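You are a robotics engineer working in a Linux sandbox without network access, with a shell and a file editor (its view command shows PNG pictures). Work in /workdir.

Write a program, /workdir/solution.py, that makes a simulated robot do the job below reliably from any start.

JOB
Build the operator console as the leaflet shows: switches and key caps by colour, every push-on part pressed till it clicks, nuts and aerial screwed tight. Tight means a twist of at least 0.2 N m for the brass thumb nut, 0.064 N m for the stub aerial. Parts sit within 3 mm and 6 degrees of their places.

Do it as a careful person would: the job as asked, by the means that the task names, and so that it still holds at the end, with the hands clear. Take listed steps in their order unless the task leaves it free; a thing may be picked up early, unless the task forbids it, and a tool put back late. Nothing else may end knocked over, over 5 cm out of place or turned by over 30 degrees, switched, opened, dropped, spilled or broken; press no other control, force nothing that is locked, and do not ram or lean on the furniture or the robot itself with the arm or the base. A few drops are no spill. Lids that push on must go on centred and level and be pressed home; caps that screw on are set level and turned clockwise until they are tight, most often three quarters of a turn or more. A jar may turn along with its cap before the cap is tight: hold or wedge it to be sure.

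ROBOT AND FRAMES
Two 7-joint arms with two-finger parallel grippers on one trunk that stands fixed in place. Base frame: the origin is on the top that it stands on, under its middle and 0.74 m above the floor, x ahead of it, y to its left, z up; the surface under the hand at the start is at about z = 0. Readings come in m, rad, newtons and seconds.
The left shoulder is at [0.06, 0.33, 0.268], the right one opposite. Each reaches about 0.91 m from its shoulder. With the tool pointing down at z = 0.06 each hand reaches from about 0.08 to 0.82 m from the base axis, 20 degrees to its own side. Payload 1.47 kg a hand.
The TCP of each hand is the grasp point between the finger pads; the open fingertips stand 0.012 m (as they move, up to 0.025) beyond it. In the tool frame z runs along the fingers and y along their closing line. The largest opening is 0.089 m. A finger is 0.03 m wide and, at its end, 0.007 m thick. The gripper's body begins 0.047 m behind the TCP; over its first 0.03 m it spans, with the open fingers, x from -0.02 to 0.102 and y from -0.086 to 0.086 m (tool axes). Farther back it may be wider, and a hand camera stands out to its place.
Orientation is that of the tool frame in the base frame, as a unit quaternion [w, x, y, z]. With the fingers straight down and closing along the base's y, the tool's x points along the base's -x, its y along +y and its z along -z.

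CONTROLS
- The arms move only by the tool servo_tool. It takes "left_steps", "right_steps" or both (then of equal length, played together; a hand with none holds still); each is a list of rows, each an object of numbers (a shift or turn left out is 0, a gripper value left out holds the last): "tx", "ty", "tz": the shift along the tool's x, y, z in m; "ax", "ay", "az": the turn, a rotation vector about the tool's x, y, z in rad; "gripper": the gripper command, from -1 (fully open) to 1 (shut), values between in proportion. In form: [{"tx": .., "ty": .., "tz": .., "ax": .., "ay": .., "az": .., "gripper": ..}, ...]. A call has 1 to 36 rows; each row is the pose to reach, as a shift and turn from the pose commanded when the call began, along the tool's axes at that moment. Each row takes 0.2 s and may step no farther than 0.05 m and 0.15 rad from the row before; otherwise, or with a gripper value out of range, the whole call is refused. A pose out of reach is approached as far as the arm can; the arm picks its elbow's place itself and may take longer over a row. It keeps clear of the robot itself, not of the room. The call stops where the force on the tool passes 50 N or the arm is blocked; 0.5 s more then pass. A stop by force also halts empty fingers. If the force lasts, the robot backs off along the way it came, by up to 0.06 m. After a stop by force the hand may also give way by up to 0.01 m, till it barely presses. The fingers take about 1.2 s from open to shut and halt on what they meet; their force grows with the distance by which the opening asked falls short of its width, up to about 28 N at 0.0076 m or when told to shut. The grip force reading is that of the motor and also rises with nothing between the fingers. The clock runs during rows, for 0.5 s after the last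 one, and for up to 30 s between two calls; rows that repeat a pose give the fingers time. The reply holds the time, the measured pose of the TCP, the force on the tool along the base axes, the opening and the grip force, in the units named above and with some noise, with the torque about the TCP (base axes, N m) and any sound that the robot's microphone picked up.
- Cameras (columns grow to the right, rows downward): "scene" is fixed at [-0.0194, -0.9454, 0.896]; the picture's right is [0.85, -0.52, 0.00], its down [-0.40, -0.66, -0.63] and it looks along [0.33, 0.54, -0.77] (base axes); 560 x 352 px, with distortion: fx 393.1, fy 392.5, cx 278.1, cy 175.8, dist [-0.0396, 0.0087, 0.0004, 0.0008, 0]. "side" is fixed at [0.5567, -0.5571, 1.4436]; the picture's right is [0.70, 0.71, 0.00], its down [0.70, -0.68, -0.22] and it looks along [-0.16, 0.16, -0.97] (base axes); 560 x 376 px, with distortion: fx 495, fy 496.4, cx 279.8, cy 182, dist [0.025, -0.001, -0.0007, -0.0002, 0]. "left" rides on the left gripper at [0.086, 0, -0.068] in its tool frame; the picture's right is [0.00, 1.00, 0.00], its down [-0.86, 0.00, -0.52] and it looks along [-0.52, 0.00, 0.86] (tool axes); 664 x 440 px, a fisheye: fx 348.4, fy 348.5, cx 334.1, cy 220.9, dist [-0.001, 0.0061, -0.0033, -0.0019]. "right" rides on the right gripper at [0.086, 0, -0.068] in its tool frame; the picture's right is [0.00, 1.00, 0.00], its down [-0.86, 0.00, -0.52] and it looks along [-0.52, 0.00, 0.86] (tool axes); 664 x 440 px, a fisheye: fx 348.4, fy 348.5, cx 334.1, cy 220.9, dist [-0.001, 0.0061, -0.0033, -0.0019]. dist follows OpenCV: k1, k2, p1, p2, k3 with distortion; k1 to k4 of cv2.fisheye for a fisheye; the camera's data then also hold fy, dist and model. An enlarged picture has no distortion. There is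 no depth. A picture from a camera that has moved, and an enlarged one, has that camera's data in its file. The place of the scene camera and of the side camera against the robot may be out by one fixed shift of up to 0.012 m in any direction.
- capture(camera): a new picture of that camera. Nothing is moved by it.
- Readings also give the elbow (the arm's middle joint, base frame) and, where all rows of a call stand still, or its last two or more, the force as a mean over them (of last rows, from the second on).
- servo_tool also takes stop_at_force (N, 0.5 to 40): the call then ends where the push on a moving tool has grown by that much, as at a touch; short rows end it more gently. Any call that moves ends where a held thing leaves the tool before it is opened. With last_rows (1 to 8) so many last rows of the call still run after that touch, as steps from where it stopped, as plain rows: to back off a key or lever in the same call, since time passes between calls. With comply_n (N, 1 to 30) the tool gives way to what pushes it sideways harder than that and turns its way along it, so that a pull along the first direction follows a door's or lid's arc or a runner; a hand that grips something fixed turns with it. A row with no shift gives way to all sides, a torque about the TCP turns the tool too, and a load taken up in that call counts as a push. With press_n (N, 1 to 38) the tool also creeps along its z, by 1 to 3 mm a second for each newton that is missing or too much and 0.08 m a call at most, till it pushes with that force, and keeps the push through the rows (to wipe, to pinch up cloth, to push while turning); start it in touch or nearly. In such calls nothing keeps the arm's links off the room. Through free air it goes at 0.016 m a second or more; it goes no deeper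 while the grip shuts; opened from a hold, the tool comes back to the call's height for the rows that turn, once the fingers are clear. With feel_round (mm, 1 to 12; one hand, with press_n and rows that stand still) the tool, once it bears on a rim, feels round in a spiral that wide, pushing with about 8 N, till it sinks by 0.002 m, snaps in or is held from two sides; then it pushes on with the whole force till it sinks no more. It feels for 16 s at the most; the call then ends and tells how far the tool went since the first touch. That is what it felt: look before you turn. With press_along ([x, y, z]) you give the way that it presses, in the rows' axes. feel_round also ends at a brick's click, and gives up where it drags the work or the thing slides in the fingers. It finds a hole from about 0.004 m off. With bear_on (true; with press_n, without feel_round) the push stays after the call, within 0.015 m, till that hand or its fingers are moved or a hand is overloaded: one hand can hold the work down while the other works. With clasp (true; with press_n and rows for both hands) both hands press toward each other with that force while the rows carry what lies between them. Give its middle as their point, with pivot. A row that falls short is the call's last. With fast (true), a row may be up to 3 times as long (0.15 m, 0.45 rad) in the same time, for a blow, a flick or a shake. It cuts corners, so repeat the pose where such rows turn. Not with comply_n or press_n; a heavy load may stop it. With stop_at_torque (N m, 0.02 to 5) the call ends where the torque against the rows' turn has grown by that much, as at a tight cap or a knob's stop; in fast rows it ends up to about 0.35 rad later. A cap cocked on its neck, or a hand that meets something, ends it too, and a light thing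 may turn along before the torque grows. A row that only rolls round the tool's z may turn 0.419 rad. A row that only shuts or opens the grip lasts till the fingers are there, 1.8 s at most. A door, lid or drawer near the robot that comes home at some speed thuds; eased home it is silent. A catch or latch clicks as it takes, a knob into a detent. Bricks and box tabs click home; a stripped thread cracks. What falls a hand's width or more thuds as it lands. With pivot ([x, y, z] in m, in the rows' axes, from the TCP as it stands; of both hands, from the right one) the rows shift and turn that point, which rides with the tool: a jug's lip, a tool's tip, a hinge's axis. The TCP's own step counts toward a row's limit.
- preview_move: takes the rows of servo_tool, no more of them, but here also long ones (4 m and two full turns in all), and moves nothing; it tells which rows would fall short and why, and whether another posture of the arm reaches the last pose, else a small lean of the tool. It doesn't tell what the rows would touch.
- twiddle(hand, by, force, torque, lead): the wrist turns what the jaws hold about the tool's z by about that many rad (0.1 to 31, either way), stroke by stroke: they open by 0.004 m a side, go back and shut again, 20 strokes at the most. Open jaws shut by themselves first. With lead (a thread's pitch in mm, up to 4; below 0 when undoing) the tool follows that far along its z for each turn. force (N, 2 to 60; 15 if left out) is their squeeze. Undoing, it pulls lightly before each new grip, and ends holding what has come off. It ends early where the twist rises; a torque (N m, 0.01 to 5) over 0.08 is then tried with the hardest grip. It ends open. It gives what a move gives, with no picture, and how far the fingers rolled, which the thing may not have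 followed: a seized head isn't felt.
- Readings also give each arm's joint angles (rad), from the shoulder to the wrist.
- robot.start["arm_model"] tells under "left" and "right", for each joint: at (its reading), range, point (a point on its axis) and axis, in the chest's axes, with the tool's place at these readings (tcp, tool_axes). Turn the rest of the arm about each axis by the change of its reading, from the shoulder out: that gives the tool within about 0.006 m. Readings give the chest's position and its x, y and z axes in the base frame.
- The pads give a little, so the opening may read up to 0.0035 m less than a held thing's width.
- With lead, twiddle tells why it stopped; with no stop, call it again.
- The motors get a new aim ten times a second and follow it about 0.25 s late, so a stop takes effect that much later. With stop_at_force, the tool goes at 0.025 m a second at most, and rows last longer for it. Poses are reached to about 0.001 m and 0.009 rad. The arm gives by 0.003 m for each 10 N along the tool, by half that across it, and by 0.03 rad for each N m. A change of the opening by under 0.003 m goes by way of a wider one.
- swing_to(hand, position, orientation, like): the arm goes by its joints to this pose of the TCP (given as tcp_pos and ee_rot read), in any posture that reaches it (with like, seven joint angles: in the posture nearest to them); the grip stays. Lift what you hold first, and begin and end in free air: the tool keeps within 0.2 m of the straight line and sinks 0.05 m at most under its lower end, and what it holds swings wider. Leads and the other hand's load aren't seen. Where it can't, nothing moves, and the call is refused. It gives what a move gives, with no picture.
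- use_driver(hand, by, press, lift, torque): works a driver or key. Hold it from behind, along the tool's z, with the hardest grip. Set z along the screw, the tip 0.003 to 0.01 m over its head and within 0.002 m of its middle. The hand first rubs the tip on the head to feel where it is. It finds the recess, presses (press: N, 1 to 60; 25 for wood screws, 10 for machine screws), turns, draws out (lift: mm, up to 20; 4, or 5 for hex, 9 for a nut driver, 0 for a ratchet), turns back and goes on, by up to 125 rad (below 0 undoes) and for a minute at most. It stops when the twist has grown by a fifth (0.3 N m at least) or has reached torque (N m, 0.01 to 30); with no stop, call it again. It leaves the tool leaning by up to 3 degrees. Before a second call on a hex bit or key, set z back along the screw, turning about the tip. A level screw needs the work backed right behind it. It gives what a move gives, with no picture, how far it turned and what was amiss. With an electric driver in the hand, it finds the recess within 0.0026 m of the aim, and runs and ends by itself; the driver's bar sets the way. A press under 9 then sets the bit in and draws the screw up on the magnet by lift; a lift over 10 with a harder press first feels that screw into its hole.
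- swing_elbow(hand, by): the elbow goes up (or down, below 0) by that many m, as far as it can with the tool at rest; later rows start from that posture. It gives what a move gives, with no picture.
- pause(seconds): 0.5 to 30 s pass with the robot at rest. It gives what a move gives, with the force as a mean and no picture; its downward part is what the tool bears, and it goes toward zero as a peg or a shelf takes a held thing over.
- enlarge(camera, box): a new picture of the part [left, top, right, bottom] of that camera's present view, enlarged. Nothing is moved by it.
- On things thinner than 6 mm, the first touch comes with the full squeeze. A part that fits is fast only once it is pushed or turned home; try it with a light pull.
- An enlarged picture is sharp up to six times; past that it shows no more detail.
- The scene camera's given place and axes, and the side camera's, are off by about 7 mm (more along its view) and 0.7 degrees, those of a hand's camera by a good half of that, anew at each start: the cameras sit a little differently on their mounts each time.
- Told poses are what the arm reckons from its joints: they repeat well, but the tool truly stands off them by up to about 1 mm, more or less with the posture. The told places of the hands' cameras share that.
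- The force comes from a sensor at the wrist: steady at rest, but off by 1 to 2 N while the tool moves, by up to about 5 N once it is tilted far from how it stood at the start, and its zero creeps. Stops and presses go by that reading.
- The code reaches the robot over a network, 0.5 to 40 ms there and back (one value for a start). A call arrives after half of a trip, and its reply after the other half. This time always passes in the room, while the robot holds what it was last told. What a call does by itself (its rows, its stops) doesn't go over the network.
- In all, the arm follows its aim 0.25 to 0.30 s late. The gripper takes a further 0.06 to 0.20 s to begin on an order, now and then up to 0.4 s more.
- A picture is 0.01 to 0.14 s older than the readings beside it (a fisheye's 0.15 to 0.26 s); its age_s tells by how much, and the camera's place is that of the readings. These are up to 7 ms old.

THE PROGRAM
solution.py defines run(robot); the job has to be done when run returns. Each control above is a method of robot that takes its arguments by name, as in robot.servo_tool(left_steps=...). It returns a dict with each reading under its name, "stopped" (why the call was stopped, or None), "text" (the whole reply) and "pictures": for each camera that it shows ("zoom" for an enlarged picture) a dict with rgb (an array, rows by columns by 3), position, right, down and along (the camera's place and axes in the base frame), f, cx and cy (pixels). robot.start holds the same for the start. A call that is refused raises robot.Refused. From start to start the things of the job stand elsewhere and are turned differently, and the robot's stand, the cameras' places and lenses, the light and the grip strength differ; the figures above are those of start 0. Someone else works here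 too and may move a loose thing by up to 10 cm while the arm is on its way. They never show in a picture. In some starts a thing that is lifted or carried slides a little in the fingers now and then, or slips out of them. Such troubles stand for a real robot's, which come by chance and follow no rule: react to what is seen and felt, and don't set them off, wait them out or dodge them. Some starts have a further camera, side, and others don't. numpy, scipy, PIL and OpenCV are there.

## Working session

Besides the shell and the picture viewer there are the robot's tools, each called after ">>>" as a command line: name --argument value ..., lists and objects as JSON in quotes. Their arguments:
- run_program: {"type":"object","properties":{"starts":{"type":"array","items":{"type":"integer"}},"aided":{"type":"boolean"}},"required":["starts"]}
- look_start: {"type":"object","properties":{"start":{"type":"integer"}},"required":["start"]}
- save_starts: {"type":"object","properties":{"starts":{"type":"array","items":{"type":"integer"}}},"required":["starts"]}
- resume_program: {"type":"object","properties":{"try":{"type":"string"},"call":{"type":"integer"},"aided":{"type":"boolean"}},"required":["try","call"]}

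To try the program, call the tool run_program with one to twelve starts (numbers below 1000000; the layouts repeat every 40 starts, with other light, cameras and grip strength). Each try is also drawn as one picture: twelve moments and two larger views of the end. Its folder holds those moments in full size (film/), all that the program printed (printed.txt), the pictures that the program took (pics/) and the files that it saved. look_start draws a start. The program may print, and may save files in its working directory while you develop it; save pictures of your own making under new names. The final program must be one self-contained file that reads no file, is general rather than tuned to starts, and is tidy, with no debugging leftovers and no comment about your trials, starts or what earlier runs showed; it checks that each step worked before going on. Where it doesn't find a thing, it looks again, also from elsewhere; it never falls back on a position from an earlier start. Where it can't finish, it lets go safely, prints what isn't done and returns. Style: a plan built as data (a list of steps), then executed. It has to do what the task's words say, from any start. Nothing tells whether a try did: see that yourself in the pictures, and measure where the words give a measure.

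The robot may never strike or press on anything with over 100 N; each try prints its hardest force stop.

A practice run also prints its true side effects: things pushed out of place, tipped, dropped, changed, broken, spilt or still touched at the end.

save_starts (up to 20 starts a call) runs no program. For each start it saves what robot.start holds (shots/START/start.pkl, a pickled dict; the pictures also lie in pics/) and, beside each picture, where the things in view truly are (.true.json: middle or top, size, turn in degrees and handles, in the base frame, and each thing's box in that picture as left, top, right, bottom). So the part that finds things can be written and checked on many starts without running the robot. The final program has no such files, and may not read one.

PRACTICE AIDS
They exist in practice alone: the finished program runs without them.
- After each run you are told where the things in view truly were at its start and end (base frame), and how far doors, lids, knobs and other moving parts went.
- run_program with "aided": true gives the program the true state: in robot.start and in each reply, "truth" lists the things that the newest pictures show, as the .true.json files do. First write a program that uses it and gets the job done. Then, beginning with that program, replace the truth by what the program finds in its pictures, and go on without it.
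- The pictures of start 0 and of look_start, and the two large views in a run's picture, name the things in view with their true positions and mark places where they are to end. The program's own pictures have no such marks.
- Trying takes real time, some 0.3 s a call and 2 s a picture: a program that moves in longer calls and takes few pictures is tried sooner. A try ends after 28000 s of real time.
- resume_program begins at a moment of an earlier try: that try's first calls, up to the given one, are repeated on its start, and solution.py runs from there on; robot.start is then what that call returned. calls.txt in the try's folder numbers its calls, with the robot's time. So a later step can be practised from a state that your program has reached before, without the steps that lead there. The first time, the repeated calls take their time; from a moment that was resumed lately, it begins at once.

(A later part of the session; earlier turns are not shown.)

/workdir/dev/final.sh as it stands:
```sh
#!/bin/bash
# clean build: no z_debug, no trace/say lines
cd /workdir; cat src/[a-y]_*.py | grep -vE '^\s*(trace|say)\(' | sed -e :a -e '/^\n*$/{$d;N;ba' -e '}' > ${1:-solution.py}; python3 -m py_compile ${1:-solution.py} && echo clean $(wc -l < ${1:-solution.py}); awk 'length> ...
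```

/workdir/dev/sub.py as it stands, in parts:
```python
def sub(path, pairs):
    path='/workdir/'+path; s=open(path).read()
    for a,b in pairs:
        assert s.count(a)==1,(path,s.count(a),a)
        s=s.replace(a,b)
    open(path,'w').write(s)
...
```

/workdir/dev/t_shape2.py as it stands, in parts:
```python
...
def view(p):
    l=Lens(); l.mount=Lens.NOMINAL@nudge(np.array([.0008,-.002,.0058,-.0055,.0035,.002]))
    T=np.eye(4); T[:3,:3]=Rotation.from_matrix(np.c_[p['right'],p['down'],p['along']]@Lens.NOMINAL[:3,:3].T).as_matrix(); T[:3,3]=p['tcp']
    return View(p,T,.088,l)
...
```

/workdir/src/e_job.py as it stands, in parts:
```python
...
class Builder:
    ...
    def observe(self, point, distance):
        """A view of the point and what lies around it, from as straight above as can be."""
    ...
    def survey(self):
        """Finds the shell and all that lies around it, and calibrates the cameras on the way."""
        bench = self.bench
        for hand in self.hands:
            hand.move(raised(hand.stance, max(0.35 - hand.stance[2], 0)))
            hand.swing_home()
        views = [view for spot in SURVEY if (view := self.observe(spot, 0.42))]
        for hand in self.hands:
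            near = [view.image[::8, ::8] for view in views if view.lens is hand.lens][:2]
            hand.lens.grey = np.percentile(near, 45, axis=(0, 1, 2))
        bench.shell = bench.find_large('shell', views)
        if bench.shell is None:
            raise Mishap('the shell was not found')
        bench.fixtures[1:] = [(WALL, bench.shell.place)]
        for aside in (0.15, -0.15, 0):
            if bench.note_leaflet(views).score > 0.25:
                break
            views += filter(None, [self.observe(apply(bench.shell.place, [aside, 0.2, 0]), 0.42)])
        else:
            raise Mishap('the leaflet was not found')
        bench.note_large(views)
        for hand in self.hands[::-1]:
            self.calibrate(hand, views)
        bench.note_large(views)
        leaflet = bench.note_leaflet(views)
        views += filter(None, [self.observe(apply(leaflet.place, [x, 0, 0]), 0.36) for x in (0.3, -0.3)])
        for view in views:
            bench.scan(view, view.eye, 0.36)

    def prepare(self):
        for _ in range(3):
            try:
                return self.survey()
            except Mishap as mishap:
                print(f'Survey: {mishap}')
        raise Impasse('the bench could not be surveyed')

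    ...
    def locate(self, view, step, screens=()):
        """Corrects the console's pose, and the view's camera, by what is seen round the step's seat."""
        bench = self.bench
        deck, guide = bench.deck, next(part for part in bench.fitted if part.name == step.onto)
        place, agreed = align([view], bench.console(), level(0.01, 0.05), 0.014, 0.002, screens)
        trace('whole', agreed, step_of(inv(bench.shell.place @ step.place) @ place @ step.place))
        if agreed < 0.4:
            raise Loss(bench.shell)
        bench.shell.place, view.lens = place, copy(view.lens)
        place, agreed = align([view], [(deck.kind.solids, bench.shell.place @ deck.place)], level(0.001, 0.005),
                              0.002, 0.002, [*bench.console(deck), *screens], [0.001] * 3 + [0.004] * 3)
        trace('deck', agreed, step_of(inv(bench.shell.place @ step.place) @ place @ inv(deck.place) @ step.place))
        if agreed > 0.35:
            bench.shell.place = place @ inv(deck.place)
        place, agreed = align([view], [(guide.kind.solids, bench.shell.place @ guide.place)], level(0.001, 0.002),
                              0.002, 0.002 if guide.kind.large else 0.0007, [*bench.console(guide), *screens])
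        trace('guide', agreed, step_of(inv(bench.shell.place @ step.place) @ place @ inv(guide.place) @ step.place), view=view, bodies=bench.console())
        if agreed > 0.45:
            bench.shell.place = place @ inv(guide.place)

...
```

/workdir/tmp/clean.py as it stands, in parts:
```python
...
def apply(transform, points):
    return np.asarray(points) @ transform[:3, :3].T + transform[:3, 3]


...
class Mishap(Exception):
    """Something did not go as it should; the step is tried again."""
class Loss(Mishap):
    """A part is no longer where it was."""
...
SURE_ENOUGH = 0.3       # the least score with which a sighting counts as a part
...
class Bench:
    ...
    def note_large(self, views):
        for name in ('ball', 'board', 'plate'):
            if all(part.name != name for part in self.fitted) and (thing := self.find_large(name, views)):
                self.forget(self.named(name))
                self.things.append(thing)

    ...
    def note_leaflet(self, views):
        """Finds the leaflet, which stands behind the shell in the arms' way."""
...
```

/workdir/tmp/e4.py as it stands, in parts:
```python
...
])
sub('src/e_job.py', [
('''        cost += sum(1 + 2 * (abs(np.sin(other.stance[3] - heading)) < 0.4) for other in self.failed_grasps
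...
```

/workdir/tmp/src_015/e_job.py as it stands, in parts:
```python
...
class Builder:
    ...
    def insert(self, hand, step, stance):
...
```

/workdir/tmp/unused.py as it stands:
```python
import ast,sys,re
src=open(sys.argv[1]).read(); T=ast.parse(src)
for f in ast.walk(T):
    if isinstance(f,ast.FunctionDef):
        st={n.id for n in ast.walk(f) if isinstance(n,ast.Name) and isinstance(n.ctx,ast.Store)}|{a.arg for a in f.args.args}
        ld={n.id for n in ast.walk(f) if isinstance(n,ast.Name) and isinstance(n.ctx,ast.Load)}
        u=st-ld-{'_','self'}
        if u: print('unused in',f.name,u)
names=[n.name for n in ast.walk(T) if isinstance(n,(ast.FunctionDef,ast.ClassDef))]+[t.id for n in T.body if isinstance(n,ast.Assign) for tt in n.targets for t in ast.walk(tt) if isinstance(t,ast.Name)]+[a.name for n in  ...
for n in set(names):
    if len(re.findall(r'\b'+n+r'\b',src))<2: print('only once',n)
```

```bash
cd /workdir; python3 - <<'E'
import sys; sys.path.insert(0,'dev')
from sub import *
sub('src/e_job.py',[('''        if agreed < 0.4:
            raise Loss(bench.shell)
        bench.shell.place, view.lens = place, copy(view.lens)
''','''        if agreed < 0.3:
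            raise Loss(bench.shell)
        bench.shell.place, view.lens = place, copy(view.lens)
'''),
('''        for aside in (0.15, -0.15, 0):
            if bench.note_leaflet(views).score > 0.25:
                break
            views += filter(None, [self.observe(apply(bench.shell.place, [aside, 0.2, 0]), 0.42)])
        else:
            raise Mishap('the leaflet was not found')
        bench.note_large(views)
''','''        glimpse = self.find_leaflet(views)
        bench.note_large(views)
'''),
('''        leaflet = bench.note_leaflet(views)
        views += filter(None, [self.observe(apply(leaflet''','''        leaflet = self.find_leaflet(views)
        if max(glimpse.score, leaflet.score) < 0.2:
            raise Mishap('the leaflet was not found')
        views += filter(None, [self.observe(apply(leaflet'''),
('''    def prepare(self):
''','''    def find_leaflet(self, views):
        """Finds the leaflet in the views, adding further ones while its pose is in doubt."""
        for aside in (0.15, -0.15, 0):
            if (leaflet := self.bench.note_leaflet(views)).score > SURE_ENOUGH:
                return leaflet
            views += filter(None, [self.observe(apply(self.bench.shell.place, [aside, 0.2, 0]), 0.42)])
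        return self.bench.note_leaflet(views)

    def prepare(self):
''')])
E
dev/final.sh tmp/clean.py; python3 tmp/unused.py tmp/clean.py; dev/build.sh; cd dev; (time OMP_NUM_THREADS=1 timeout 500 python3 mock.py 024_start112) 2>&1 | tail -7 | cut -c1-200
```

```text
clean 1858
only once __post_init__
only once run
built 1952
MOCK: released grip [ 0.2624 -0.1925  0.039 ] 1.0 seated
The console is built.
sim time 1184.7000000000196 done 20

real	1m7.568s
user	1m1.629s
sys	0m4.101s
```

>>> run_program --starts '[170,202,204,205,207,208,209,211,212,214,215,232]'

```text
start 170: the program ran to its end; ended at 1436 s after 847 calls; force stops 0; side effects: none; picture: runs/035_start170/film.png
truly, at the start (base frame, m): battery pack middle [0.673, 0.043, 0.01], turned 151.0 degrees; circuit board middle [0.109, -0.546, 0.009], turned 57.0 degrees; face plate middle [0.253, 0.119, 0.009], turned -107.0 degrees; rumble motor middle [0.408, 0.145, 0.011], turned -153.0 degrees; brass thumb nut middle [0.559, 0.19, 0.008], turned 94.0 degrees; rumble motor middle [0.532, 0.035, 0.011], turned -133.0 degrees; brass thumb nut middle [0.555, 0.092, 0.008], turned 21.0 degrees; joystick module middle [0.48, 0.08, 0.018], turned -90.0 degrees; joystick grip middle [0.499, -0.511, 0.019], turned -83.0 degrees; encoder module middle [0.358, -0.674, 0.017], turned 93.0 degrees; speed knob middle [0.474, -0.612, 0.008], turned 10.0 degrees; green key switch middle [0.238, -0.523, 0.016], turned -78.0 degrees; green key cap middle [0.343, -0.379, 0.007], turned -90.0 degrees; yellow key switch middle [0.222, -0.345, 0.016], turned -35.0 degrees; yellow key cap middle [0.275, -0.593, 0.007], turned 67.0 degrees; blue key switch middle [0.406, -0.662, 0.016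], turned -167.0 degrees
truly, at the end (base frame, m): battery pack middle [0.382, -0.215, 0.018], turned -90.0 degrees; circuit board middle [0.308, -0.214, 0.019], turned -90.0 degrees; face plate middle [0.334, -0.214, 0.04], turned -90.0 degrees; rumble motor middle [0.381, -0.146, 0.019], turned -130.0 degrees; brass thumb nut middle [0.364, -0.102, 0.042], turned 19.0 degrees; rumble motor middle [0.382, -0.282, 0.019], turned -178.0 degrees; brass thumb nut middle [0.365, -0.326, 0.042], turned -42.0 degrees; joystick module middle [0.312, -0.142, 0.031], turned -180.0 degrees; joystick grip middle [0.312, -0.142, 0.057], turned -53.0 degrees; encoder module middle [0.332, -0.282, 0.03], turned 90.0 degrees; speed knob middle [0.332, -0.282, 0.045], turned 33.0 degrees; green key switch middle [0.29, -0.188, 0.029], turned 90.0 degrees; green key cap middle [0.29, -0.188, 0.044], turned 90.0 degrees; yellow key switch middle [0.29, -0.218, 0.029], turned 90.0 degrees; yellow key cap middle [0.29, -0.218, 0.044], turned -135.0 degrees; blue key switch middle [0.29, -0.248, 0.029], turned 180.0 degrees
The console is built.

start 202: the program ran to its end; ended at 1610 s after 941 calls; force stops 0; side effects: none; picture: runs/035_start202/film.png
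truly, at the start (base frame, m): battery pack middle [0.466, 0.43, 0.01], turned 96.0 degrees; circuit board middle [0.199, -0.384, 0.009], turned -65.0 degrees; face plate middle [0.257, 0.337, 0.009], turned -90.0 degrees; rumble motor middle [0.492, 0.26, 0.011], turned -89.0 degrees; brass thumb nut middle [0.483, 0.198, 0.008], turned -73.0 degrees; rumble motor middle [0.531, 0.348, 0.011], turned -148.0 degrees; brass thumb nut middle [0.491, 0.131, 0.008], turned -48.0 degrees; joystick module middle [0.486, -0.018, 0.018], turned -35.0 degrees; joystick grip middle [0.408, -0.45, 0.019], turned 42.0 degrees; encoder module middle [0.29, -0.238, 0.017], turned -175.0 degrees; speed knob middle [0.517, -0.143, 0.008], turned -130.0 degrees; green key switch middle [0.389, -0.327, 0.016], turned -68.0 degrees; green key cap middle [0.496, -0.312, 0.007], turned 15.0 degrees; yellow key switch middle [0.331, -0.18, 0.016], turned -149.0 degrees; yellow key cap middle [0.449, -0.346, 0.007], turned 61.0 degrees; blue key switch middle [0.325, -0.349, 0.016], turned -144.0 degrees
truly, at the end (base frame, m): battery pack middle [0.381, -0.016, 0.018], turned 90.0 degrees; circuit board middle [0.308, -0.015, 0.019], turned -91.0 degrees; face plate middle [0.334, -0.016, 0.04], turned -91.0 degrees; rumble motor middle [0.382, 0.052, 0.019], turned 3.0 degrees; brass thumb nut middle [0.365, 0.097, 0.042], turned -125.0 degrees; rumble motor middle [0.381, -0.084, 0.019], turned -156.0 degrees; brass thumb nut middle [0.363, -0.127, 0.042], turned -126.0 degrees; joystick module middle [0.313, 0.057, 0.031], turned 0.0 degrees; joystick grip middle [0.313, 0.057, 0.057], turned 127.0 degrees; encoder module middle [0.331, -0.083, 0.03], turned 90.0 degrees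; speed knob middle [0.331, -0.083, 0.045], turned -145.0 degrees; green key switch middle [0.29, 0.012, 0.029], turned 0.0 degrees; green key cap middle [0.29, 0.012, 0.044], turned 105.0 degrees; yellow key switch middle [0.29, -0.018, 0.029], turned 0.0 degrees; yellow key cap middle [0.29, -0.018, 0.044], turned 151.0 degrees; blue key switch middle [0.29, -0.048, 0.029], turned -91.0 degrees
motor: the motor has slid in the fingers
board: the board has slid in the fingers
encoder: the encoder has slid in the fingers
grip: the grip is no longer where it was
The console is built.

start 204: the program ran to its end; ended at 1402 s after 853 calls; force stops 0; side effects: none; picture: runs/035_start204/film.png
truly, at the start (base frame, m): battery pack middle [0.44, 0.248, 0.01], turned 60.0 degrees; circuit board middle [0.124, -0.549, 0.009], turned -66.0 degrees; face plate middle [0.26, 0.089, 0.009], turned 109.0 degrees; rumble motor middle [0.563, 0.138, 0.011], turned -117.0 degrees; brass thumb nut middle [0.498, 0.022, 0.008], turned 160.0 degrees; rumble motor middle [0.497, -0.174, 0.011], turned 31.0 degrees; brass thumb nut middle [0.452, -0.013, 0.008], turned 98.0 degrees; joystick module middle [0.495, -0.068, 0.018], turned 61.0 degrees; joystick grip middle [0.498, -0.504, 0.019], turned 114.0 degrees; encoder module middle [0.296, -0.451, 0.017], turned -39.0 degrees; speed knob middle [0.287, -0.573, 0.008], turned 13.0 degrees; green key switch middle [0.358, -0.565, 0.016], turned 49.0 degrees; green key cap middle [0.526, -0.322, 0.007], turned -168.0 degrees; yellow key switch middle [0.336, -0.402, 0.016], turned -105.0 degrees; yellow key cap middle [0.541, -0.684, 0.007], turned 83.0 degrees; blue key switch middle [0.367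, -0.692, 0.016], turned 25.0 degrees
truly, at the end (base frame, m): battery pack middle [0.382, -0.215, 0.018], turned 91.0 degrees; circuit board middle [0.308, -0.215, 0.019], turned -90.0 degrees; face plate middle [0.334, -0.215, 0.04], turned -90.0 degrees; rumble motor middle [0.382, -0.282, 0.019], turned -139.0 degrees; brass thumb nut middle [0.364, -0.102, 0.042], turned 123.0 degrees; rumble motor middle [0.381, -0.146, 0.019], turned 77.0 degrees; brass thumb nut middle [0.365, -0.326, 0.042], turned 34.0 degrees; joystick module middle [0.312, -0.143, 0.031], turned 0.0 degrees; joystick grip middle [0.312, -0.143, 0.057], turned 166.0 degrees; encoder module middle [0.333, -0.283, 0.03], turned 1.0 degrees; speed knob middle [0.333, -0.283, 0.045], turned 36.0 degrees; green key switch middle [0.29, -0.19, 0.029], turned -179.0 degrees; green key cap middle [0.29, -0.19, 0.044], turned -10.0 degrees; yellow key switch middle [0.29, -0.22, 0.029], turned 0.0 degrees; yellow key cap middle [0.29, -0.22, 0.044], turned -145.0 degrees; blue key switch middle [0.291, -0.25, 0.029], turned -90.0 degrees
blue switch: the blue switch has slid in the fingers
The console is built.

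start 205: the program ran to its end; ended at 1541 s after 920 calls; force stops 0; side effects: none; picture: runs/035_start205/film.png
truly, at the start (base frame, m): battery pack middle [0.46, -0.032, 0.01], turned 88.0 degrees; circuit board middle [0.089, -0.538, 0.009], turned 112.0 degrees; face plate middle [0.234, 0.019, 0.009], turned -170.0 degrees; rumble motor middle [0.397, 0.174, 0.011], turned 61.0 degrees; brass thumb nut middle [0.632, -0.048, 0.008], turned 180.0 degrees; rumble motor middle [0.553, -0.031, 0.011], turned -177.0 degrees; brass thumb nut middle [0.521, 0.051, 0.008], turned -92.0 degrees; joystick module middle [0.412, 0.054, 0.018], turned 138.0 degrees; joystick grip middle [0.5, -0.607, 0.019], turned 72.0 degrees; encoder module middle [0.292, -0.734, 0.017], turned -5.0 degrees; speed knob middle [0.354, -0.7, 0.008], turned 33.0 degrees; green key switch middle [0.189, -0.471, 0.016], turned 99.0 degrees; green key cap middle [0.312, -0.512, 0.007], turned -86.0 degrees; yellow key switch middle [0.365, -0.454, 0.016], turned -127.0 degrees; yellow key cap middle [0.296, -0.691, 0.007], turned -176.0 degrees; blue key switch middle [0.227, -0.522, 0.016], turned 96.0 degrees
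truly, at the end (base frame, m): battery pack middle [0.333, -0.265, 0.018], turned 90.0 degrees; circuit board middle [0.26, -0.265, 0.019], turned -90.0 degrees; face plate middle [0.286, -0.265, 0.04], turned -90.0 degrees; rumble motor middle [0.332, -0.333, 0.019], turned -29.0 degrees; brass thumb nut middle [0.315, -0.377, 0.042], turned 49.0 degrees; rumble motor middle [0.333, -0.197, 0.019], turned -176.0 degrees; brass thumb nut middle [0.316, -0.153, 0.042], turned -145.0 degrees; joystick module middle [0.264, -0.193, 0.031], turned 89.0 degrees; joystick grip middle [0.264, -0.193, 0.057], turned 168.0 degrees; encoder module middle [0.284, -0.333, 0.03], turned 91.0 degrees; speed knob middle [0.284, -0.333, 0.045], turned 78.0 degrees; green key switch middle [0.242, -0.239, 0.029], turned -89.0 degrees; green key cap middle [0.242, -0.239, 0.044], turned 49.0 degrees; yellow key switch middle [0.242, -0.269, 0.029], turned 0.0 degrees; yellow key cap middle [0.242, -0.269, 0.044], turned -19.0 degrees; blue key switch middle [0.242, -0.299, 0.029], turned -90.0 degrees
board: the fingers did not close on the board
board: the board is no longer where it was
The console is built.

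start 207: the program ran to its end; ended at 1400 s after 816 calls; force stops 0; side effects: none; picture: runs/035_start207/film.png
truly, at the start (base frame, m): battery pack middle [0.437, 0.394, 0.01], turned -82.0 degrees; circuit board middle [0.132, -0.162, 0.009], turned -63.0 degrees; face plate middle [0.236, 0.438, 0.009], turned -90.0 degrees; rumble motor middle [0.46, 0.269, 0.011], turned -67.0 degrees; brass thumb nut middle [0.576, 0.435, 0.008], turned 176.0 degrees; rumble motor middle [0.328, 0.254, 0.011], turned 60.0 degrees; brass thumb nut middle [0.373, 0.366, 0.008], turned -95.0 degrees; joystick module middle [0.48, 0.175, 0.018], turned 140.0 degrees; joystick grip middle [0.518, -0.258, 0.019], turned 91.0 degrees; encoder module middle [0.497, -0.054, 0.017], turned -116.0 degrees; speed knob middle [0.281, -0.281, 0.008], turned -53.0 degrees; green key switch middle [0.291, -0.174, 0.016], turned -39.0 degrees; green key cap middle [0.463, -0.173, 0.007], turned 159.0 degrees; yellow key switch middle [0.257, -0.094, 0.016], turned 52.0 degrees; yellow key cap middle [0.43, -0.377, 0.007], turned 10.0 degrees; blue key switch middle [0.251, -0.13, 0.016], turned -23.0 degrees
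truly, at the end (base frame, m): battery pack middle [0.381, 0.085, 0.018], turned -90.0 degrees; circuit board middle [0.308, 0.086, 0.019], turned -90.0 degrees; face plate middle [0.334, 0.086, 0.04], turned -91.0 degrees; rumble motor middle [0.381, 0.154, 0.019], turned -45.0 degrees; brass thumb nut middle [0.364, 0.198, 0.042], turned 102.0 degrees; rumble motor middle [0.381, 0.018, 0.019], turned 127.0 degrees; brass thumb nut middle [0.364, -0.026, 0.042], turned 160.0 degrees; joystick module middle [0.313, 0.158, 0.031], turned -180.0 degrees; joystick grip middle [0.313, 0.158, 0.057], turned 150.0 degrees; encoder module middle [0.332, 0.018, 0.03], turned -90.0 degrees; speed knob middle [0.332, 0.018, 0.045], turned -70.0 degrees; green key switch middle [0.29, 0.112, 0.029], turned -90.0 degrees; green key cap middle [0.29, 0.112, 0.044], turned -112.0 degrees; yellow key switch middle [0.29, 0.082, 0.029], turned 0.0 degrees; yellow key cap middle [0.29, 0.082, 0.044], turned 121.0 degrees; blue key switch middle [0.29, 0.052, 0.029], turned -1.0 degrees
green switch: the green switch has slid in the fingers
The console is built.

start 208: the program ran to its end; ended at 1557 s after 838 calls; force stops 0; side effects: none; picture: runs/035_start208/film.png
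truly, at the start (base frame, m): battery pack middle [0.397, -0.144, 0.01], turned -20.0 degrees; circuit board middle [0.107, -0.637, 0.009], turned -137.0 degrees; face plate middle [0.159, -0.164, 0.009], turned 172.0 degrees; rumble motor middle [0.352, 0.024, 0.011], turned -6.0 degrees; brass thumb nut middle [0.492, -0.046, 0.008], turned -171.0 degrees; rumble motor middle [0.404, 0.019, 0.011], turned -118.0 degrees; brass thumb nut middle [0.467, -0.105, 0.008], turned -58.0 degrees; joystick module middle [0.45, -0.243, 0.018], turned -44.0 degrees; joystick grip middle [0.484, -0.674, 0.019], turned -81.0 degrees; encoder module middle [0.563, -0.738, 0.017], turned 6.0 degrees; speed knob middle [0.255, -0.644, 0.008], turned -74.0 degrees; green key switch middle [0.51, -0.714, 0.016], turned 33.0 degrees; green key cap middle [0.505, -0.557, 0.007], turned -124.0 degrees; yellow key switch middle [0.288, -0.582, 0.016], turned -75.0 degrees; yellow key cap middle [0.434, -0.839, 0.007], turned 66.0 degrees; blue key switch middle [0.407, -0.8, 0.016], turned -137.0 degrees
truly, at the end (base frame, m): battery pack middle [0.382, -0.414, 0.018], turned -90.0 degrees; circuit board middle [0.308, -0.414, 0.019], turned -90.0 degrees; face plate middle [0.334, -0.414, 0.04], turned -90.0 degrees; rumble motor middle [0.382, -0.483, 0.019], turned -104.0 degrees; brass thumb nut middle [0.364, -0.303, 0.042], turned 100.0 degrees; rumble motor middle [0.381, -0.347, 0.019], turned -140.0 degrees; brass thumb nut middle [0.365, -0.527, 0.042], turned -96.0 degrees; joystick module middle [0.312, -0.342, 0.031], turned -90.0 degrees; joystick grip middle [0.312, -0.342, 0.057], turned -36.0 degrees; encoder module middle [0.332, -0.482, 0.03], turned 88.0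 degrees; speed knob middle [0.332, -0.482, 0.045], turned -59.0 degrees; green key switch middle [0.29, -0.388, 0.029], turned -90.0 degrees; green key cap middle [0.29, -0.388, 0.044], turned -168.0 degrees; yellow key switch middle [0.29, -0.418, 0.029], turned -90.0 degrees; yellow key cap middle [0.29, -0.418, 0.044], turned 44.0 degrees; blue key switch middle [0.29, -0.448, 0.029], turned -180.0 degrees
green switch: the green switch has slid in the fingers
nut: the nut is no longer where it was
The console is built.

start 209: the program ran to its end; ended at 1440 s after 881 calls; force stops 0; side effects: none; picture: runs/035_start209/film.png
truly, at the start (base frame, m): battery pack middle [0.447, 0.429, 0.01], turned -112.0 degrees; circuit board middle [0.109, -0.116, 0.009], turned -91.0 degrees; face plate middle [0.116, 0.507, 0.009], turned 6.0 degrees; rumble motor middle [0.429, 0.186, 0.011], turned 155.0 degrees; brass thumb nut middle [0.383, 0.363, 0.008], turned 59.0 degrees; rumble motor middle [0.385, 0.558, 0.011], turned 154.0 degrees; brass thumb nut middle [0.449, 0.253, 0.008], turned 150.0 degrees; joystick module middle [0.422, 0.034, 0.018], turned -82.0 degrees; joystick grip middle [0.212, -0.054, 0.019], turned -167.0 degrees; encoder module middle [0.203, -0.222, 0.017], turned -2.0 degrees; speed knob middle [0.367, -0.2, 0.008], turned 165.0 degrees; green key switch middle [0.44, -0.141, 0.016], turned -128.0 degrees; green key cap middle [0.289, -0.155, 0.007], turned -80.0 degrees; yellow key switch middle [0.275, -0.075, 0.016], turned -70.0 degrees; yellow key cap middle [0.485, -0.144, 0.007], turned -102.0 degrees; blue key switch middle [0.362, -0.295, 0.016], turned -75.0 degrees
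truly, at the end (base frame, m): battery pack middle [0.332, 0.135, 0.018], turned -89.0 degrees; circuit board middle [0.259, 0.135, 0.019], turned -90.0 degrees; face plate middle [0.285, 0.135, 0.04], turned -90.0 degrees; rumble motor middle [0.331, 0.204, 0.019], turned 178.0 degrees; brass thumb nut middle [0.314, 0.248, 0.042], turned 8.0 degrees; rumble motor middle [0.332, 0.068, 0.019], turned 110.0 degrees; brass thumb nut middle [0.315, 0.024, 0.042], turned 83.0 degrees; joystick module middle [0.262, 0.207, 0.031], turned 1.0 degrees; joystick grip middle [0.262, 0.207, 0.057], turned -130.0 degrees; encoder module middle [0.283, 0.068, 0.03], turned 0.0 degrees; speed knob middle [0.283, 0.068, 0.045], turned -180.0 degrees; green key switch middle [0.241, 0.161, 0.029], turned 0.0 degrees; green key cap middle [0.241, 0.161, 0.044], turned -124.0 degrees; yellow key switch middle [0.241, 0.131, 0.029], turned 0.0 degrees; yellow key cap middle [0.241, 0.131, 0.044], turned -147.0 degrees; blue key switch middle [0.241, 0.101, 0.029], turned 0.0 degrees
red switch: the red switch is no longer where it was
nut: the nut is no longer where it was
The console is built.

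start 211: the program ran to its end; ended at 1491 s after 867 calls; force stops 0; side effects: none; picture: runs/035_start211/film.png
truly, at the start (base frame, m): battery pack middle [0.396, 0.19, 0.01], turned -135.0 degrees; circuit board middle [0.181, -0.531, 0.009], turned -104.0 degrees; face plate middle [0.24, 0.081, 0.009], turned 86.0 degrees; rumble motor middle [0.586, -0.038, 0.011], turned 59.0 degrees; brass thumb nut middle [0.432, 0.092, 0.008], turned -101.0 degrees; rumble motor middle [0.482, -0.095, 0.011], turned 133.0 degrees; brass thumb nut middle [0.398, 0.004, 0.008], turned -101.0 degrees; joystick module middle [0.585, 0.095, 0.018], turned 16.0 degrees; joystick grip middle [0.193, -0.354, 0.019], turned -55.0 degrees; encoder module middle [0.444, -0.61, 0.017], turned 143.0 degrees; speed knob middle [0.48, -0.4, 0.008], turned 74.0 degrees; green key switch middle [0.324, -0.462, 0.016], turned 178.0 degrees; green key cap middle [0.474, -0.347, 0.007], turned 113.0 degrees; yellow key switch middle [0.259, -0.398, 0.016], turned 8.0 degrees; yellow key cap middle [0.437, -0.67, 0.007], turned -53.0 degrees; blue key switch middle [0.366, -0.636, 0.016], turned -130.0 degrees
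truly, at the end (base frame, m): battery pack middle [0.382, -0.214, 0.018], turned 90.0 degrees; circuit board middle [0.308, -0.215, 0.019], turned -90.0 degrees; face plate middle [0.333, -0.215, 0.04], turned -90.0 degrees; rumble motor middle [0.381, -0.283, 0.019], turned -31.0 degrees; brass thumb nut middle [0.364, -0.103, 0.042], turned -117.0 degrees; rumble motor middle [0.381, -0.147, 0.019], turned 175.0 degrees; brass thumb nut middle [0.365, -0.327, 0.042], turned -164.0 degrees; joystick module middle [0.312, -0.143, 0.031], turned 0.0 degrees; joystick grip middle [0.312, -0.143, 0.057], turned -3.0 degrees; encoder module middle [0.332, -0.284, 0.03], turned 180.0 degrees; speed knob middle [0.332, -0.284, 0.045], turned 97.0 degrees; green key switch middle [0.29, -0.189, 0.029], turned 0.0 degrees; green key cap middle [0.29, -0.189, 0.044], turned -111.0 degrees; yellow key switch middle [0.29, -0.219, 0.029], turned -180.0 degrees; yellow key cap middle [0.29, -0.219, 0.044], turned 105.0 degrees; blue key switch middle [0.29, -0.249, 0.029], turned -180.0 degrees
blue switch: the blue switch is no longer where it was
yellow switch: the yellow switch has slid in the fingers
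The console is built.

start 212: the program ran to its end; ended at 1339 s after 771 calls; force stops 0; side effects: none; picture: runs/035_start212/film.png
truly, at the start (base frame, m): battery pack middle [0.429, 0.027, 0.01], turned 76.0 degrees; circuit board middle [0.172, -0.546, 0.009], turned -147.0 degrees; face plate middle [0.232, 0.081, 0.009], turned 71.0 degrees; rumble motor middle [0.516, -0.173, 0.011], turned -125.0 degrees; brass thumb nut middle [0.49, 0.119, 0.008], turned 90.0 degrees; rumble motor middle [0.497, -0.292, 0.011], turned 85.0 degrees; brass thumb nut middle [0.677, 0.012, 0.008], turned 48.0 degrees; joystick module middle [0.556, 0.04, 0.018], turned 64.0 degrees; joystick grip middle [0.437, -0.5, 0.019], turned -17.0 degrees; encoder module middle [0.5, -0.523, 0.017], turned -141.0 degrees; speed knob middle [0.478, -0.643, 0.008], turned -140.0 degrees; green key switch middle [0.472, -0.368, 0.016], turned 176.0 degrees; green key cap middle [0.356, -0.503, 0.007], turned -117.0 degrees; yellow key switch middle [0.351, -0.39, 0.016], turned 154.0 degrees; yellow key cap middle [0.454, -0.563, 0.007], turned -127.0 degrees; blue key switch middle [0.348, -0.606, 0.016], turned -125.0 degrees
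truly, at the end (base frame, m): battery pack middle [0.382, -0.215, 0.018], turned 90.0 degrees; circuit board middle [0.309, -0.214, 0.019], turned -90.0 degrees; face plate middle [0.334, -0.215, 0.04], turned -90.0 degrees; rumble motor middle [0.382, -0.147, 0.019], turned 168.0 degrees; brass thumb nut middle [0.365, -0.327, 0.042], turned 26.0 degrees; rumble motor middle [0.382, -0.283, 0.019], turned 40.0 degrees; brass thumb nut middle [0.365, -0.103, 0.042], turned 15.0 degrees; joystick module middle [0.313, -0.142, 0.031], turned 0.0 degrees; joystick grip middle [0.313, -0.142, 0.057], turned 13.0 degrees; encoder module middle [0.333, -0.282, 0.03], turned -91.0 degrees; speed knob middle [0.333, -0.282, 0.045], turned -117.0 degrees; green key switch middle [0.291, -0.188, 0.029], turned -90.0 degrees; green key cap middle [0.291, -0.188, 0.044], turned 18.0 degrees; yellow key switch middle [0.291, -0.218, 0.029], turned -90.0 degrees; yellow key cap middle [0.291, -0.218, 0.044], turned 8.0 degrees; blue key switch middle [0.291, -0.248, 0.029], turned 180.0 degrees
The console is built.

start 214: the program ran to its end; ended at 1514 s after 864 calls; force stops 0; side effects: none; picture: runs/035_start214/film.png
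truly, at the start (base frame, m): battery pack middle [0.437, 0.286, 0.01], turned -32.0 degrees; circuit board middle [0.155, -0.457, 0.009], turned -163.0 degrees; face plate middle [0.217, 0.107, 0.009], turned -5.0 degrees; rumble motor middle [0.13, -0.07, 0.011], turned 89.0 degrees; brass thumb nut middle [0.411, 0.018, 0.008], turned 171.0 degrees; rumble motor middle [0.437, 0.212, 0.011], turned 137.0 degrees; brass thumb nut middle [0.46, 0.09, 0.008], turned -35.0 degrees; joystick module middle [0.413, 0.162, 0.018], turned -160.0 degrees; joystick grip middle [0.455, -0.508, 0.019], turned 151.0 degrees; encoder module middle [0.484, -0.581, 0.017], turned 1.0 degrees; speed knob middle [0.579, -0.453, 0.008], turned -126.0 degrees; green key switch middle [0.242, -0.351, 0.016], turned -113.0 degrees; green key cap middle [0.422, -0.392, 0.007], turned -68.0 degrees; yellow key switch middle [0.294, -0.346, 0.016], turned 27.0 degrees; yellow key cap middle [0.396, -0.558, 0.007], turned 117.0 degrees; blue key switch middle [0.322, -0.44, 0.016], turned 135.0 degrees
truly, at the end (base frame, m): battery pack middle [0.333, -0.165, 0.018], turned -90.0 degrees; circuit board middle [0.259, -0.165, 0.019], turned -90.0 degrees; face plate middle [0.285, -0.165, 0.04], turned -90.0 degrees; rumble motor middle [0.332, -0.097, 0.019], turned 156.0 degrees; brass thumb nut middle [0.315, -0.277, 0.042], turned 140.0 degrees; rumble motor middle [0.332, -0.233, 0.019], turned 70.0 degrees; brass thumb nut middle [0.315, -0.053, 0.042], turned -26.0 degrees; joystick module middle [0.263, -0.093, 0.031], turned -90.0 degrees; joystick grip middle [0.263, -0.093, 0.057], turned -127.0 degrees; encoder module middle [0.283, -0.233, 0.03], turned -1.0 degrees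; speed knob middle [0.283, -0.233, 0.045], turned -51.0 degrees; green key switch middle [0.241, -0.139, 0.029], turned 0.0 degrees; green key cap middle [0.241, -0.139, 0.044], turned 45.0 degrees; yellow key switch middle [0.241, -0.169, 0.029], turned -180.0 degrees; yellow key cap middle [0.241, -0.169, 0.044], turned -176.0 degrees; blue key switch middle [0.241, -0.199, 0.029], turned -90.0 degrees
aerial: the aerial has slid in the fingers
The console is built.

start 215: the program ran to its end; ended at 1377 s after 867 calls; force stops 0; side effects: none; picture: runs/035_start215/film.png
truly, at the start (base frame, m): battery pack middle [0.497, 0.068, 0.01], turned -92.0 degrees; circuit board middle [0.275, -0.595, 0.009], turned -92.0 degrees; face plate middle [0.215, 0.012, 0.009], turned -65.0 degrees; rumble motor middle [0.48, -0.059, 0.011], turned -52.0 degrees; brass thumb nut middle [0.55, 0.003, 0.008], turned 25.0 degrees; rumble motor middle [0.539, -0.043, 0.011], turned 16.0 degrees; brass thumb nut middle [0.528, -0.16, 0.008], turned -21.0 degrees; joystick module middle [0.403, -0.091, 0.018], turned 121.0 degrees; joystick grip middle [0.514, -0.612, 0.019], turned -80.0 degrees; encoder module middle [0.116, -0.533, 0.017], turned 9.0 degrees; speed knob middle [0.466, -0.549, 0.008], turned -66.0 degrees; green key switch middle [0.382, -0.618, 0.016], turned -103.0 degrees; green key cap middle [0.514, -0.538, 0.007], turned 174.0 degrees; yellow key switch middle [0.527, -0.371, 0.016], turned 15.0 degrees; yellow key cap middle [0.36, -0.694, 0.007], turned -106.0 degrees; blue key switch middle [0.354, -0.746, 0.016], turned 76.0 degrees
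truly, at the end (base frame, m): battery pack middle [0.382, -0.315, 0.018], turned -90.0 degrees; circuit board middle [0.309, -0.316, 0.019], turned -90.0 degrees; face plate middle [0.335, -0.315, 0.04], turned -90.0 degrees; rumble motor middle [0.382, -0.247, 0.019], turned -74.0 degrees; brass thumb nut middle [0.365, -0.427, 0.042], turned -72.0 degrees; rumble motor middle [0.382, -0.383, 0.019], turned -51.0 degrees; brass thumb nut middle [0.365, -0.203, 0.042], turned -71.0 degrees; joystick module middle [0.313, -0.244, 0.031], turned 90.0 degrees; joystick grip middle [0.313, -0.244, 0.057], turned -27.0 degrees; encoder module middle [0.333, -0.384, 0.03], turned 90.0 degrees; speed knob middle [0.333, -0.384, 0.045], turned -43.0 degrees; green key switch middle [0.291, -0.29, 0.029], turned 0.0 degrees; green key cap middle [0.291, -0.29, 0.044], turned -140.0 degrees; yellow key switch middle [0.291, -0.32, 0.029], turned 180.0 degrees; yellow key cap middle [0.291, -0.32, 0.044], turned 55.0 degrees; blue key switch middle [0.291, -0.35, 0.029], turned -180.0 degrees
battery: the battery has slid in the fingers
green switch: the green switch has slid in the fingers
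nut: the nut has slid in the fingers
aerial: the aerial has slid in the fingers
The console is built.

start 232: the program ran to its end; ended at 1544 s after 883 calls; force stops 0; side effects: none; picture: runs/035_start232/film.png
truly, at the start (base frame, m): battery pack middle [0.425, 0.046, 0.01], turned -1.0 degrees; circuit board middle [0.061, -0.527, 0.009], turned 74.0 degrees; face plate middle [0.253, 0.05, 0.009], turned -100.0 degrees; rumble motor middle [0.42, -0.128, 0.011], turned 167.0 degrees; brass thumb nut middle [0.39, 0.115, 0.008], turned -29.0 degrees; rumble motor middle [0.443, -0.376, 0.011], turned -12.0 degrees; brass thumb nut middle [0.412, -0.027, 0.008], turned -111.0 degrees; joystick module middle [0.441, -0.194, 0.018], turned 132.0 degrees; joystick grip middle [0.447, -0.433, 0.019], turned 137.0 degrees; encoder module middle [0.582, -0.55, 0.017], turned 23.0 degrees; speed knob middle [0.492, -0.673, 0.008], turned -156.0 degrees; green key switch middle [0.251, -0.502, 0.016], turned -58.0 degrees; green key cap middle [0.29, -0.559, 0.007], turned -141.0 degrees; yellow key switch middle [0.166, -0.396, 0.016], turned -21.0 degrees; yellow key cap middle [0.204, -0.609, 0.007], turned -62.0 degrees; blue key switch middle [0.419, -0.543, 0.016], turned -15.0 degrees
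truly, at the end (base frame, m): battery pack middle [0.332, -0.265, 0.018], turned -91.0 degrees; circuit board middle [0.257, -0.265, 0.019], turned -90.0 degrees; face plate middle [0.284, -0.266, 0.04], turned -91.0 degrees; rumble motor middle [0.331, -0.334, 0.019], turned 85.0 degrees; brass thumb nut middle [0.313, -0.378, 0.042], turned -97.0 degrees; rumble motor middle [0.332, -0.198, 0.019], turned -57.0 degrees; brass thumb nut middle [0.315, -0.154, 0.042], turned -127.0 degrees; joystick module middle [0.262, -0.193, 0.031], turned 89.0 degrees; joystick grip middle [0.262, -0.193, 0.057], turned -171.0 degrees; encoder module middle [0.281, -0.333, 0.03], turned 90.0 degrees; speed knob middle [0.281, -0.333, 0.045], turned -111.0 degrees; green key switch middle [0.239, -0.239, 0.029], turned 0.0 degrees; green key cap middle [0.239, -0.239, 0.044], turned -7.0 degrees; yellow key switch middle [0.239, -0.269, 0.029], turned 90.0 degrees; yellow key cap middle [0.239, -0.269, 0.044], turned 95.0 degrees; blue key switch middle [0.239, -0.299, 0.029], turned -91.0 degrees
motor: the fingers did not close on the motor
motor: the motor is no longer where it was
The console is built.
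```

```bash
cd /workdir; grep -h "] turn" runs/035_start202/log.txt | cut -c1-330 | tail -3; for d in runs/035_*; do echo "$(basename $d) snaps $(grep -c "heard: snap" $d/log.txt) pops $(grep -c "pop" $d/log.txt) torque-stops $(grep "] turn" $d/log.txt | grep -c "torque") undo $(grep -c "] undo" $d/log.txt) crack $(grep -ci "crack" $d/log.txt) min-after $(grep "] after" $d/log.txt | awk '{print $3}' | sort -n | head -1) odd: $(grep '!!' $d/log.txt | grep -v "held thing left" | cut -c1-110 | tr '\n' '|')"; done; ls runs/035_start202 runs/035_start202/film
```

```text
[1214/1636] turn 0.20 [0.0, 0.2] F [0, 0, 0] ['fingers rolled: 3.7', 'stopped: the twist at the wrist rose to the torque asked for']
[1553/2062] turn 1.20 [0.2, 0.7] F [1, -1, 0] ['fingers rolled: 10.001']
[1596/2120] turn 0.20 [0.1, 0.0] F [1, 0, 0] ['fingers rolled: 7.994', 'stopped: the twist at the wrist rose to the torque asked for']
035_start170 snaps 14 pops 0 torque-stops 3 undo 0 crack 0 min-after 0.69 odd: 
035_start202 snaps 14 pops 0 torque-stops 3 undo 0 crack 0 min-after 0.70 odd: 
035_start204 snaps 14 pops 0 torque-stops 3 undo 0 crack 0 min-after 0.83 odd: 
035_start205 snaps 14 pops 0 torque-stops 3 undo 0 crack 0 min-after 0.69 odd: 
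035_start207 snaps 14 pops 0 torque-stops 3 undo 0 crack 0 min-after 0.73 odd: 
035_start208 snaps 14 pops 0 torque-stops 3 undo 0 crack 0 min-after 0.76 odd: 
035_start209 snaps 14 pops 0 torque-stops 3 undo 0 crack 0 min-after 0.78 odd: 
035_start211 snaps 14 pops 0 torque-stops 3 undo 0 crack 0 min-after 0.78 odd: 
035_start212 snaps 14 pops 0 torque-stops 3 undo 0 crack 0 min-after 0.75 odd: 
035_start214 snaps 14 pops 0 torque-stops 3 undo 0 crack 0 min-after 0.73 odd: 
035_start215 snaps 14 pops 0 torque-stops 3 undo 0 crack 0 min-after 0.69 odd: 
035_start232 snaps 14 pops 0 torque-stops 3 undo 0 crack 0 min-after 0.79 odd: 
runs/035_start202:
calls.txt
film
film.png
log.pkl
log.txt
pics
printed.txt
solution.py
v

runs/035_start202/film:
00_0s.png
01_47s.png
02_84s.png
03_138s.png
04_228s.png
05_352s.png
06_487s.png
07_665s.png
08_863s.png
09_1115s.png
10_1303s.png
11_1610s.png
```

```bash
cd /workdir; ls; ls runs | tail -30; cat dev/final.sh; wc -l solution.py src/*.py
```

```text
__pycache__
dev
pics
runs
shots
solution.py
src
start0
tmp
031_start92
031_start93
031_start95
031_start99
032_start93
033_start93
034_start160
034_start161
034_start163
034_start166
034_start170
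034_start173
034_start189
034_start191
034_start193
034_start197
034_start198
034_start199
035_start170
035_start202
035_start204
035_start205
035_start207
035_start208
035_start209
035_start211
035_start212
035_start214
035_start215
035_start232
#!/bin/bash
# clean build: no z_debug, no trace/say lines
cd /workdir; cat src/[a-y]_*.py | grep -vE '^\s*(trace|say)\(' | sed -e :a -e '/^\n*$/{$d;N;ba' -e '}' > ${1:-solution.py}; python3 -m py_compile ${1:-solution.py} && echo clean $(wc -l < ${1:-solution.py}); awk 'length>120{print FILENAME": "FNR": "length}' ${1:-solution.py}
  1952 solution.py
   296 src/a_shapes.py
   314 src/b_vision.py
   325 src/c_hand.py
   200 src/d_bench.py
   740 src/e_job.py
    77 src/z_debug.py
  3904 total
```

```bash
cd /workdir; ls runs/035_start202 runs/035_start202/film | head -50
```

```text
runs/035_start202:
calls.txt
film
film.png
log.pkl
log.txt
pics
printed.txt
solution.py
v

runs/035_start202/film:
00_0s.png
01_47s.png
02_84s.png
03_138s.png
04_228s.png
05_352s.png
06_487s.png
07_665s.png
08_863s.png
09_1115s.png
10_1303s.png
11_1610s.png
```

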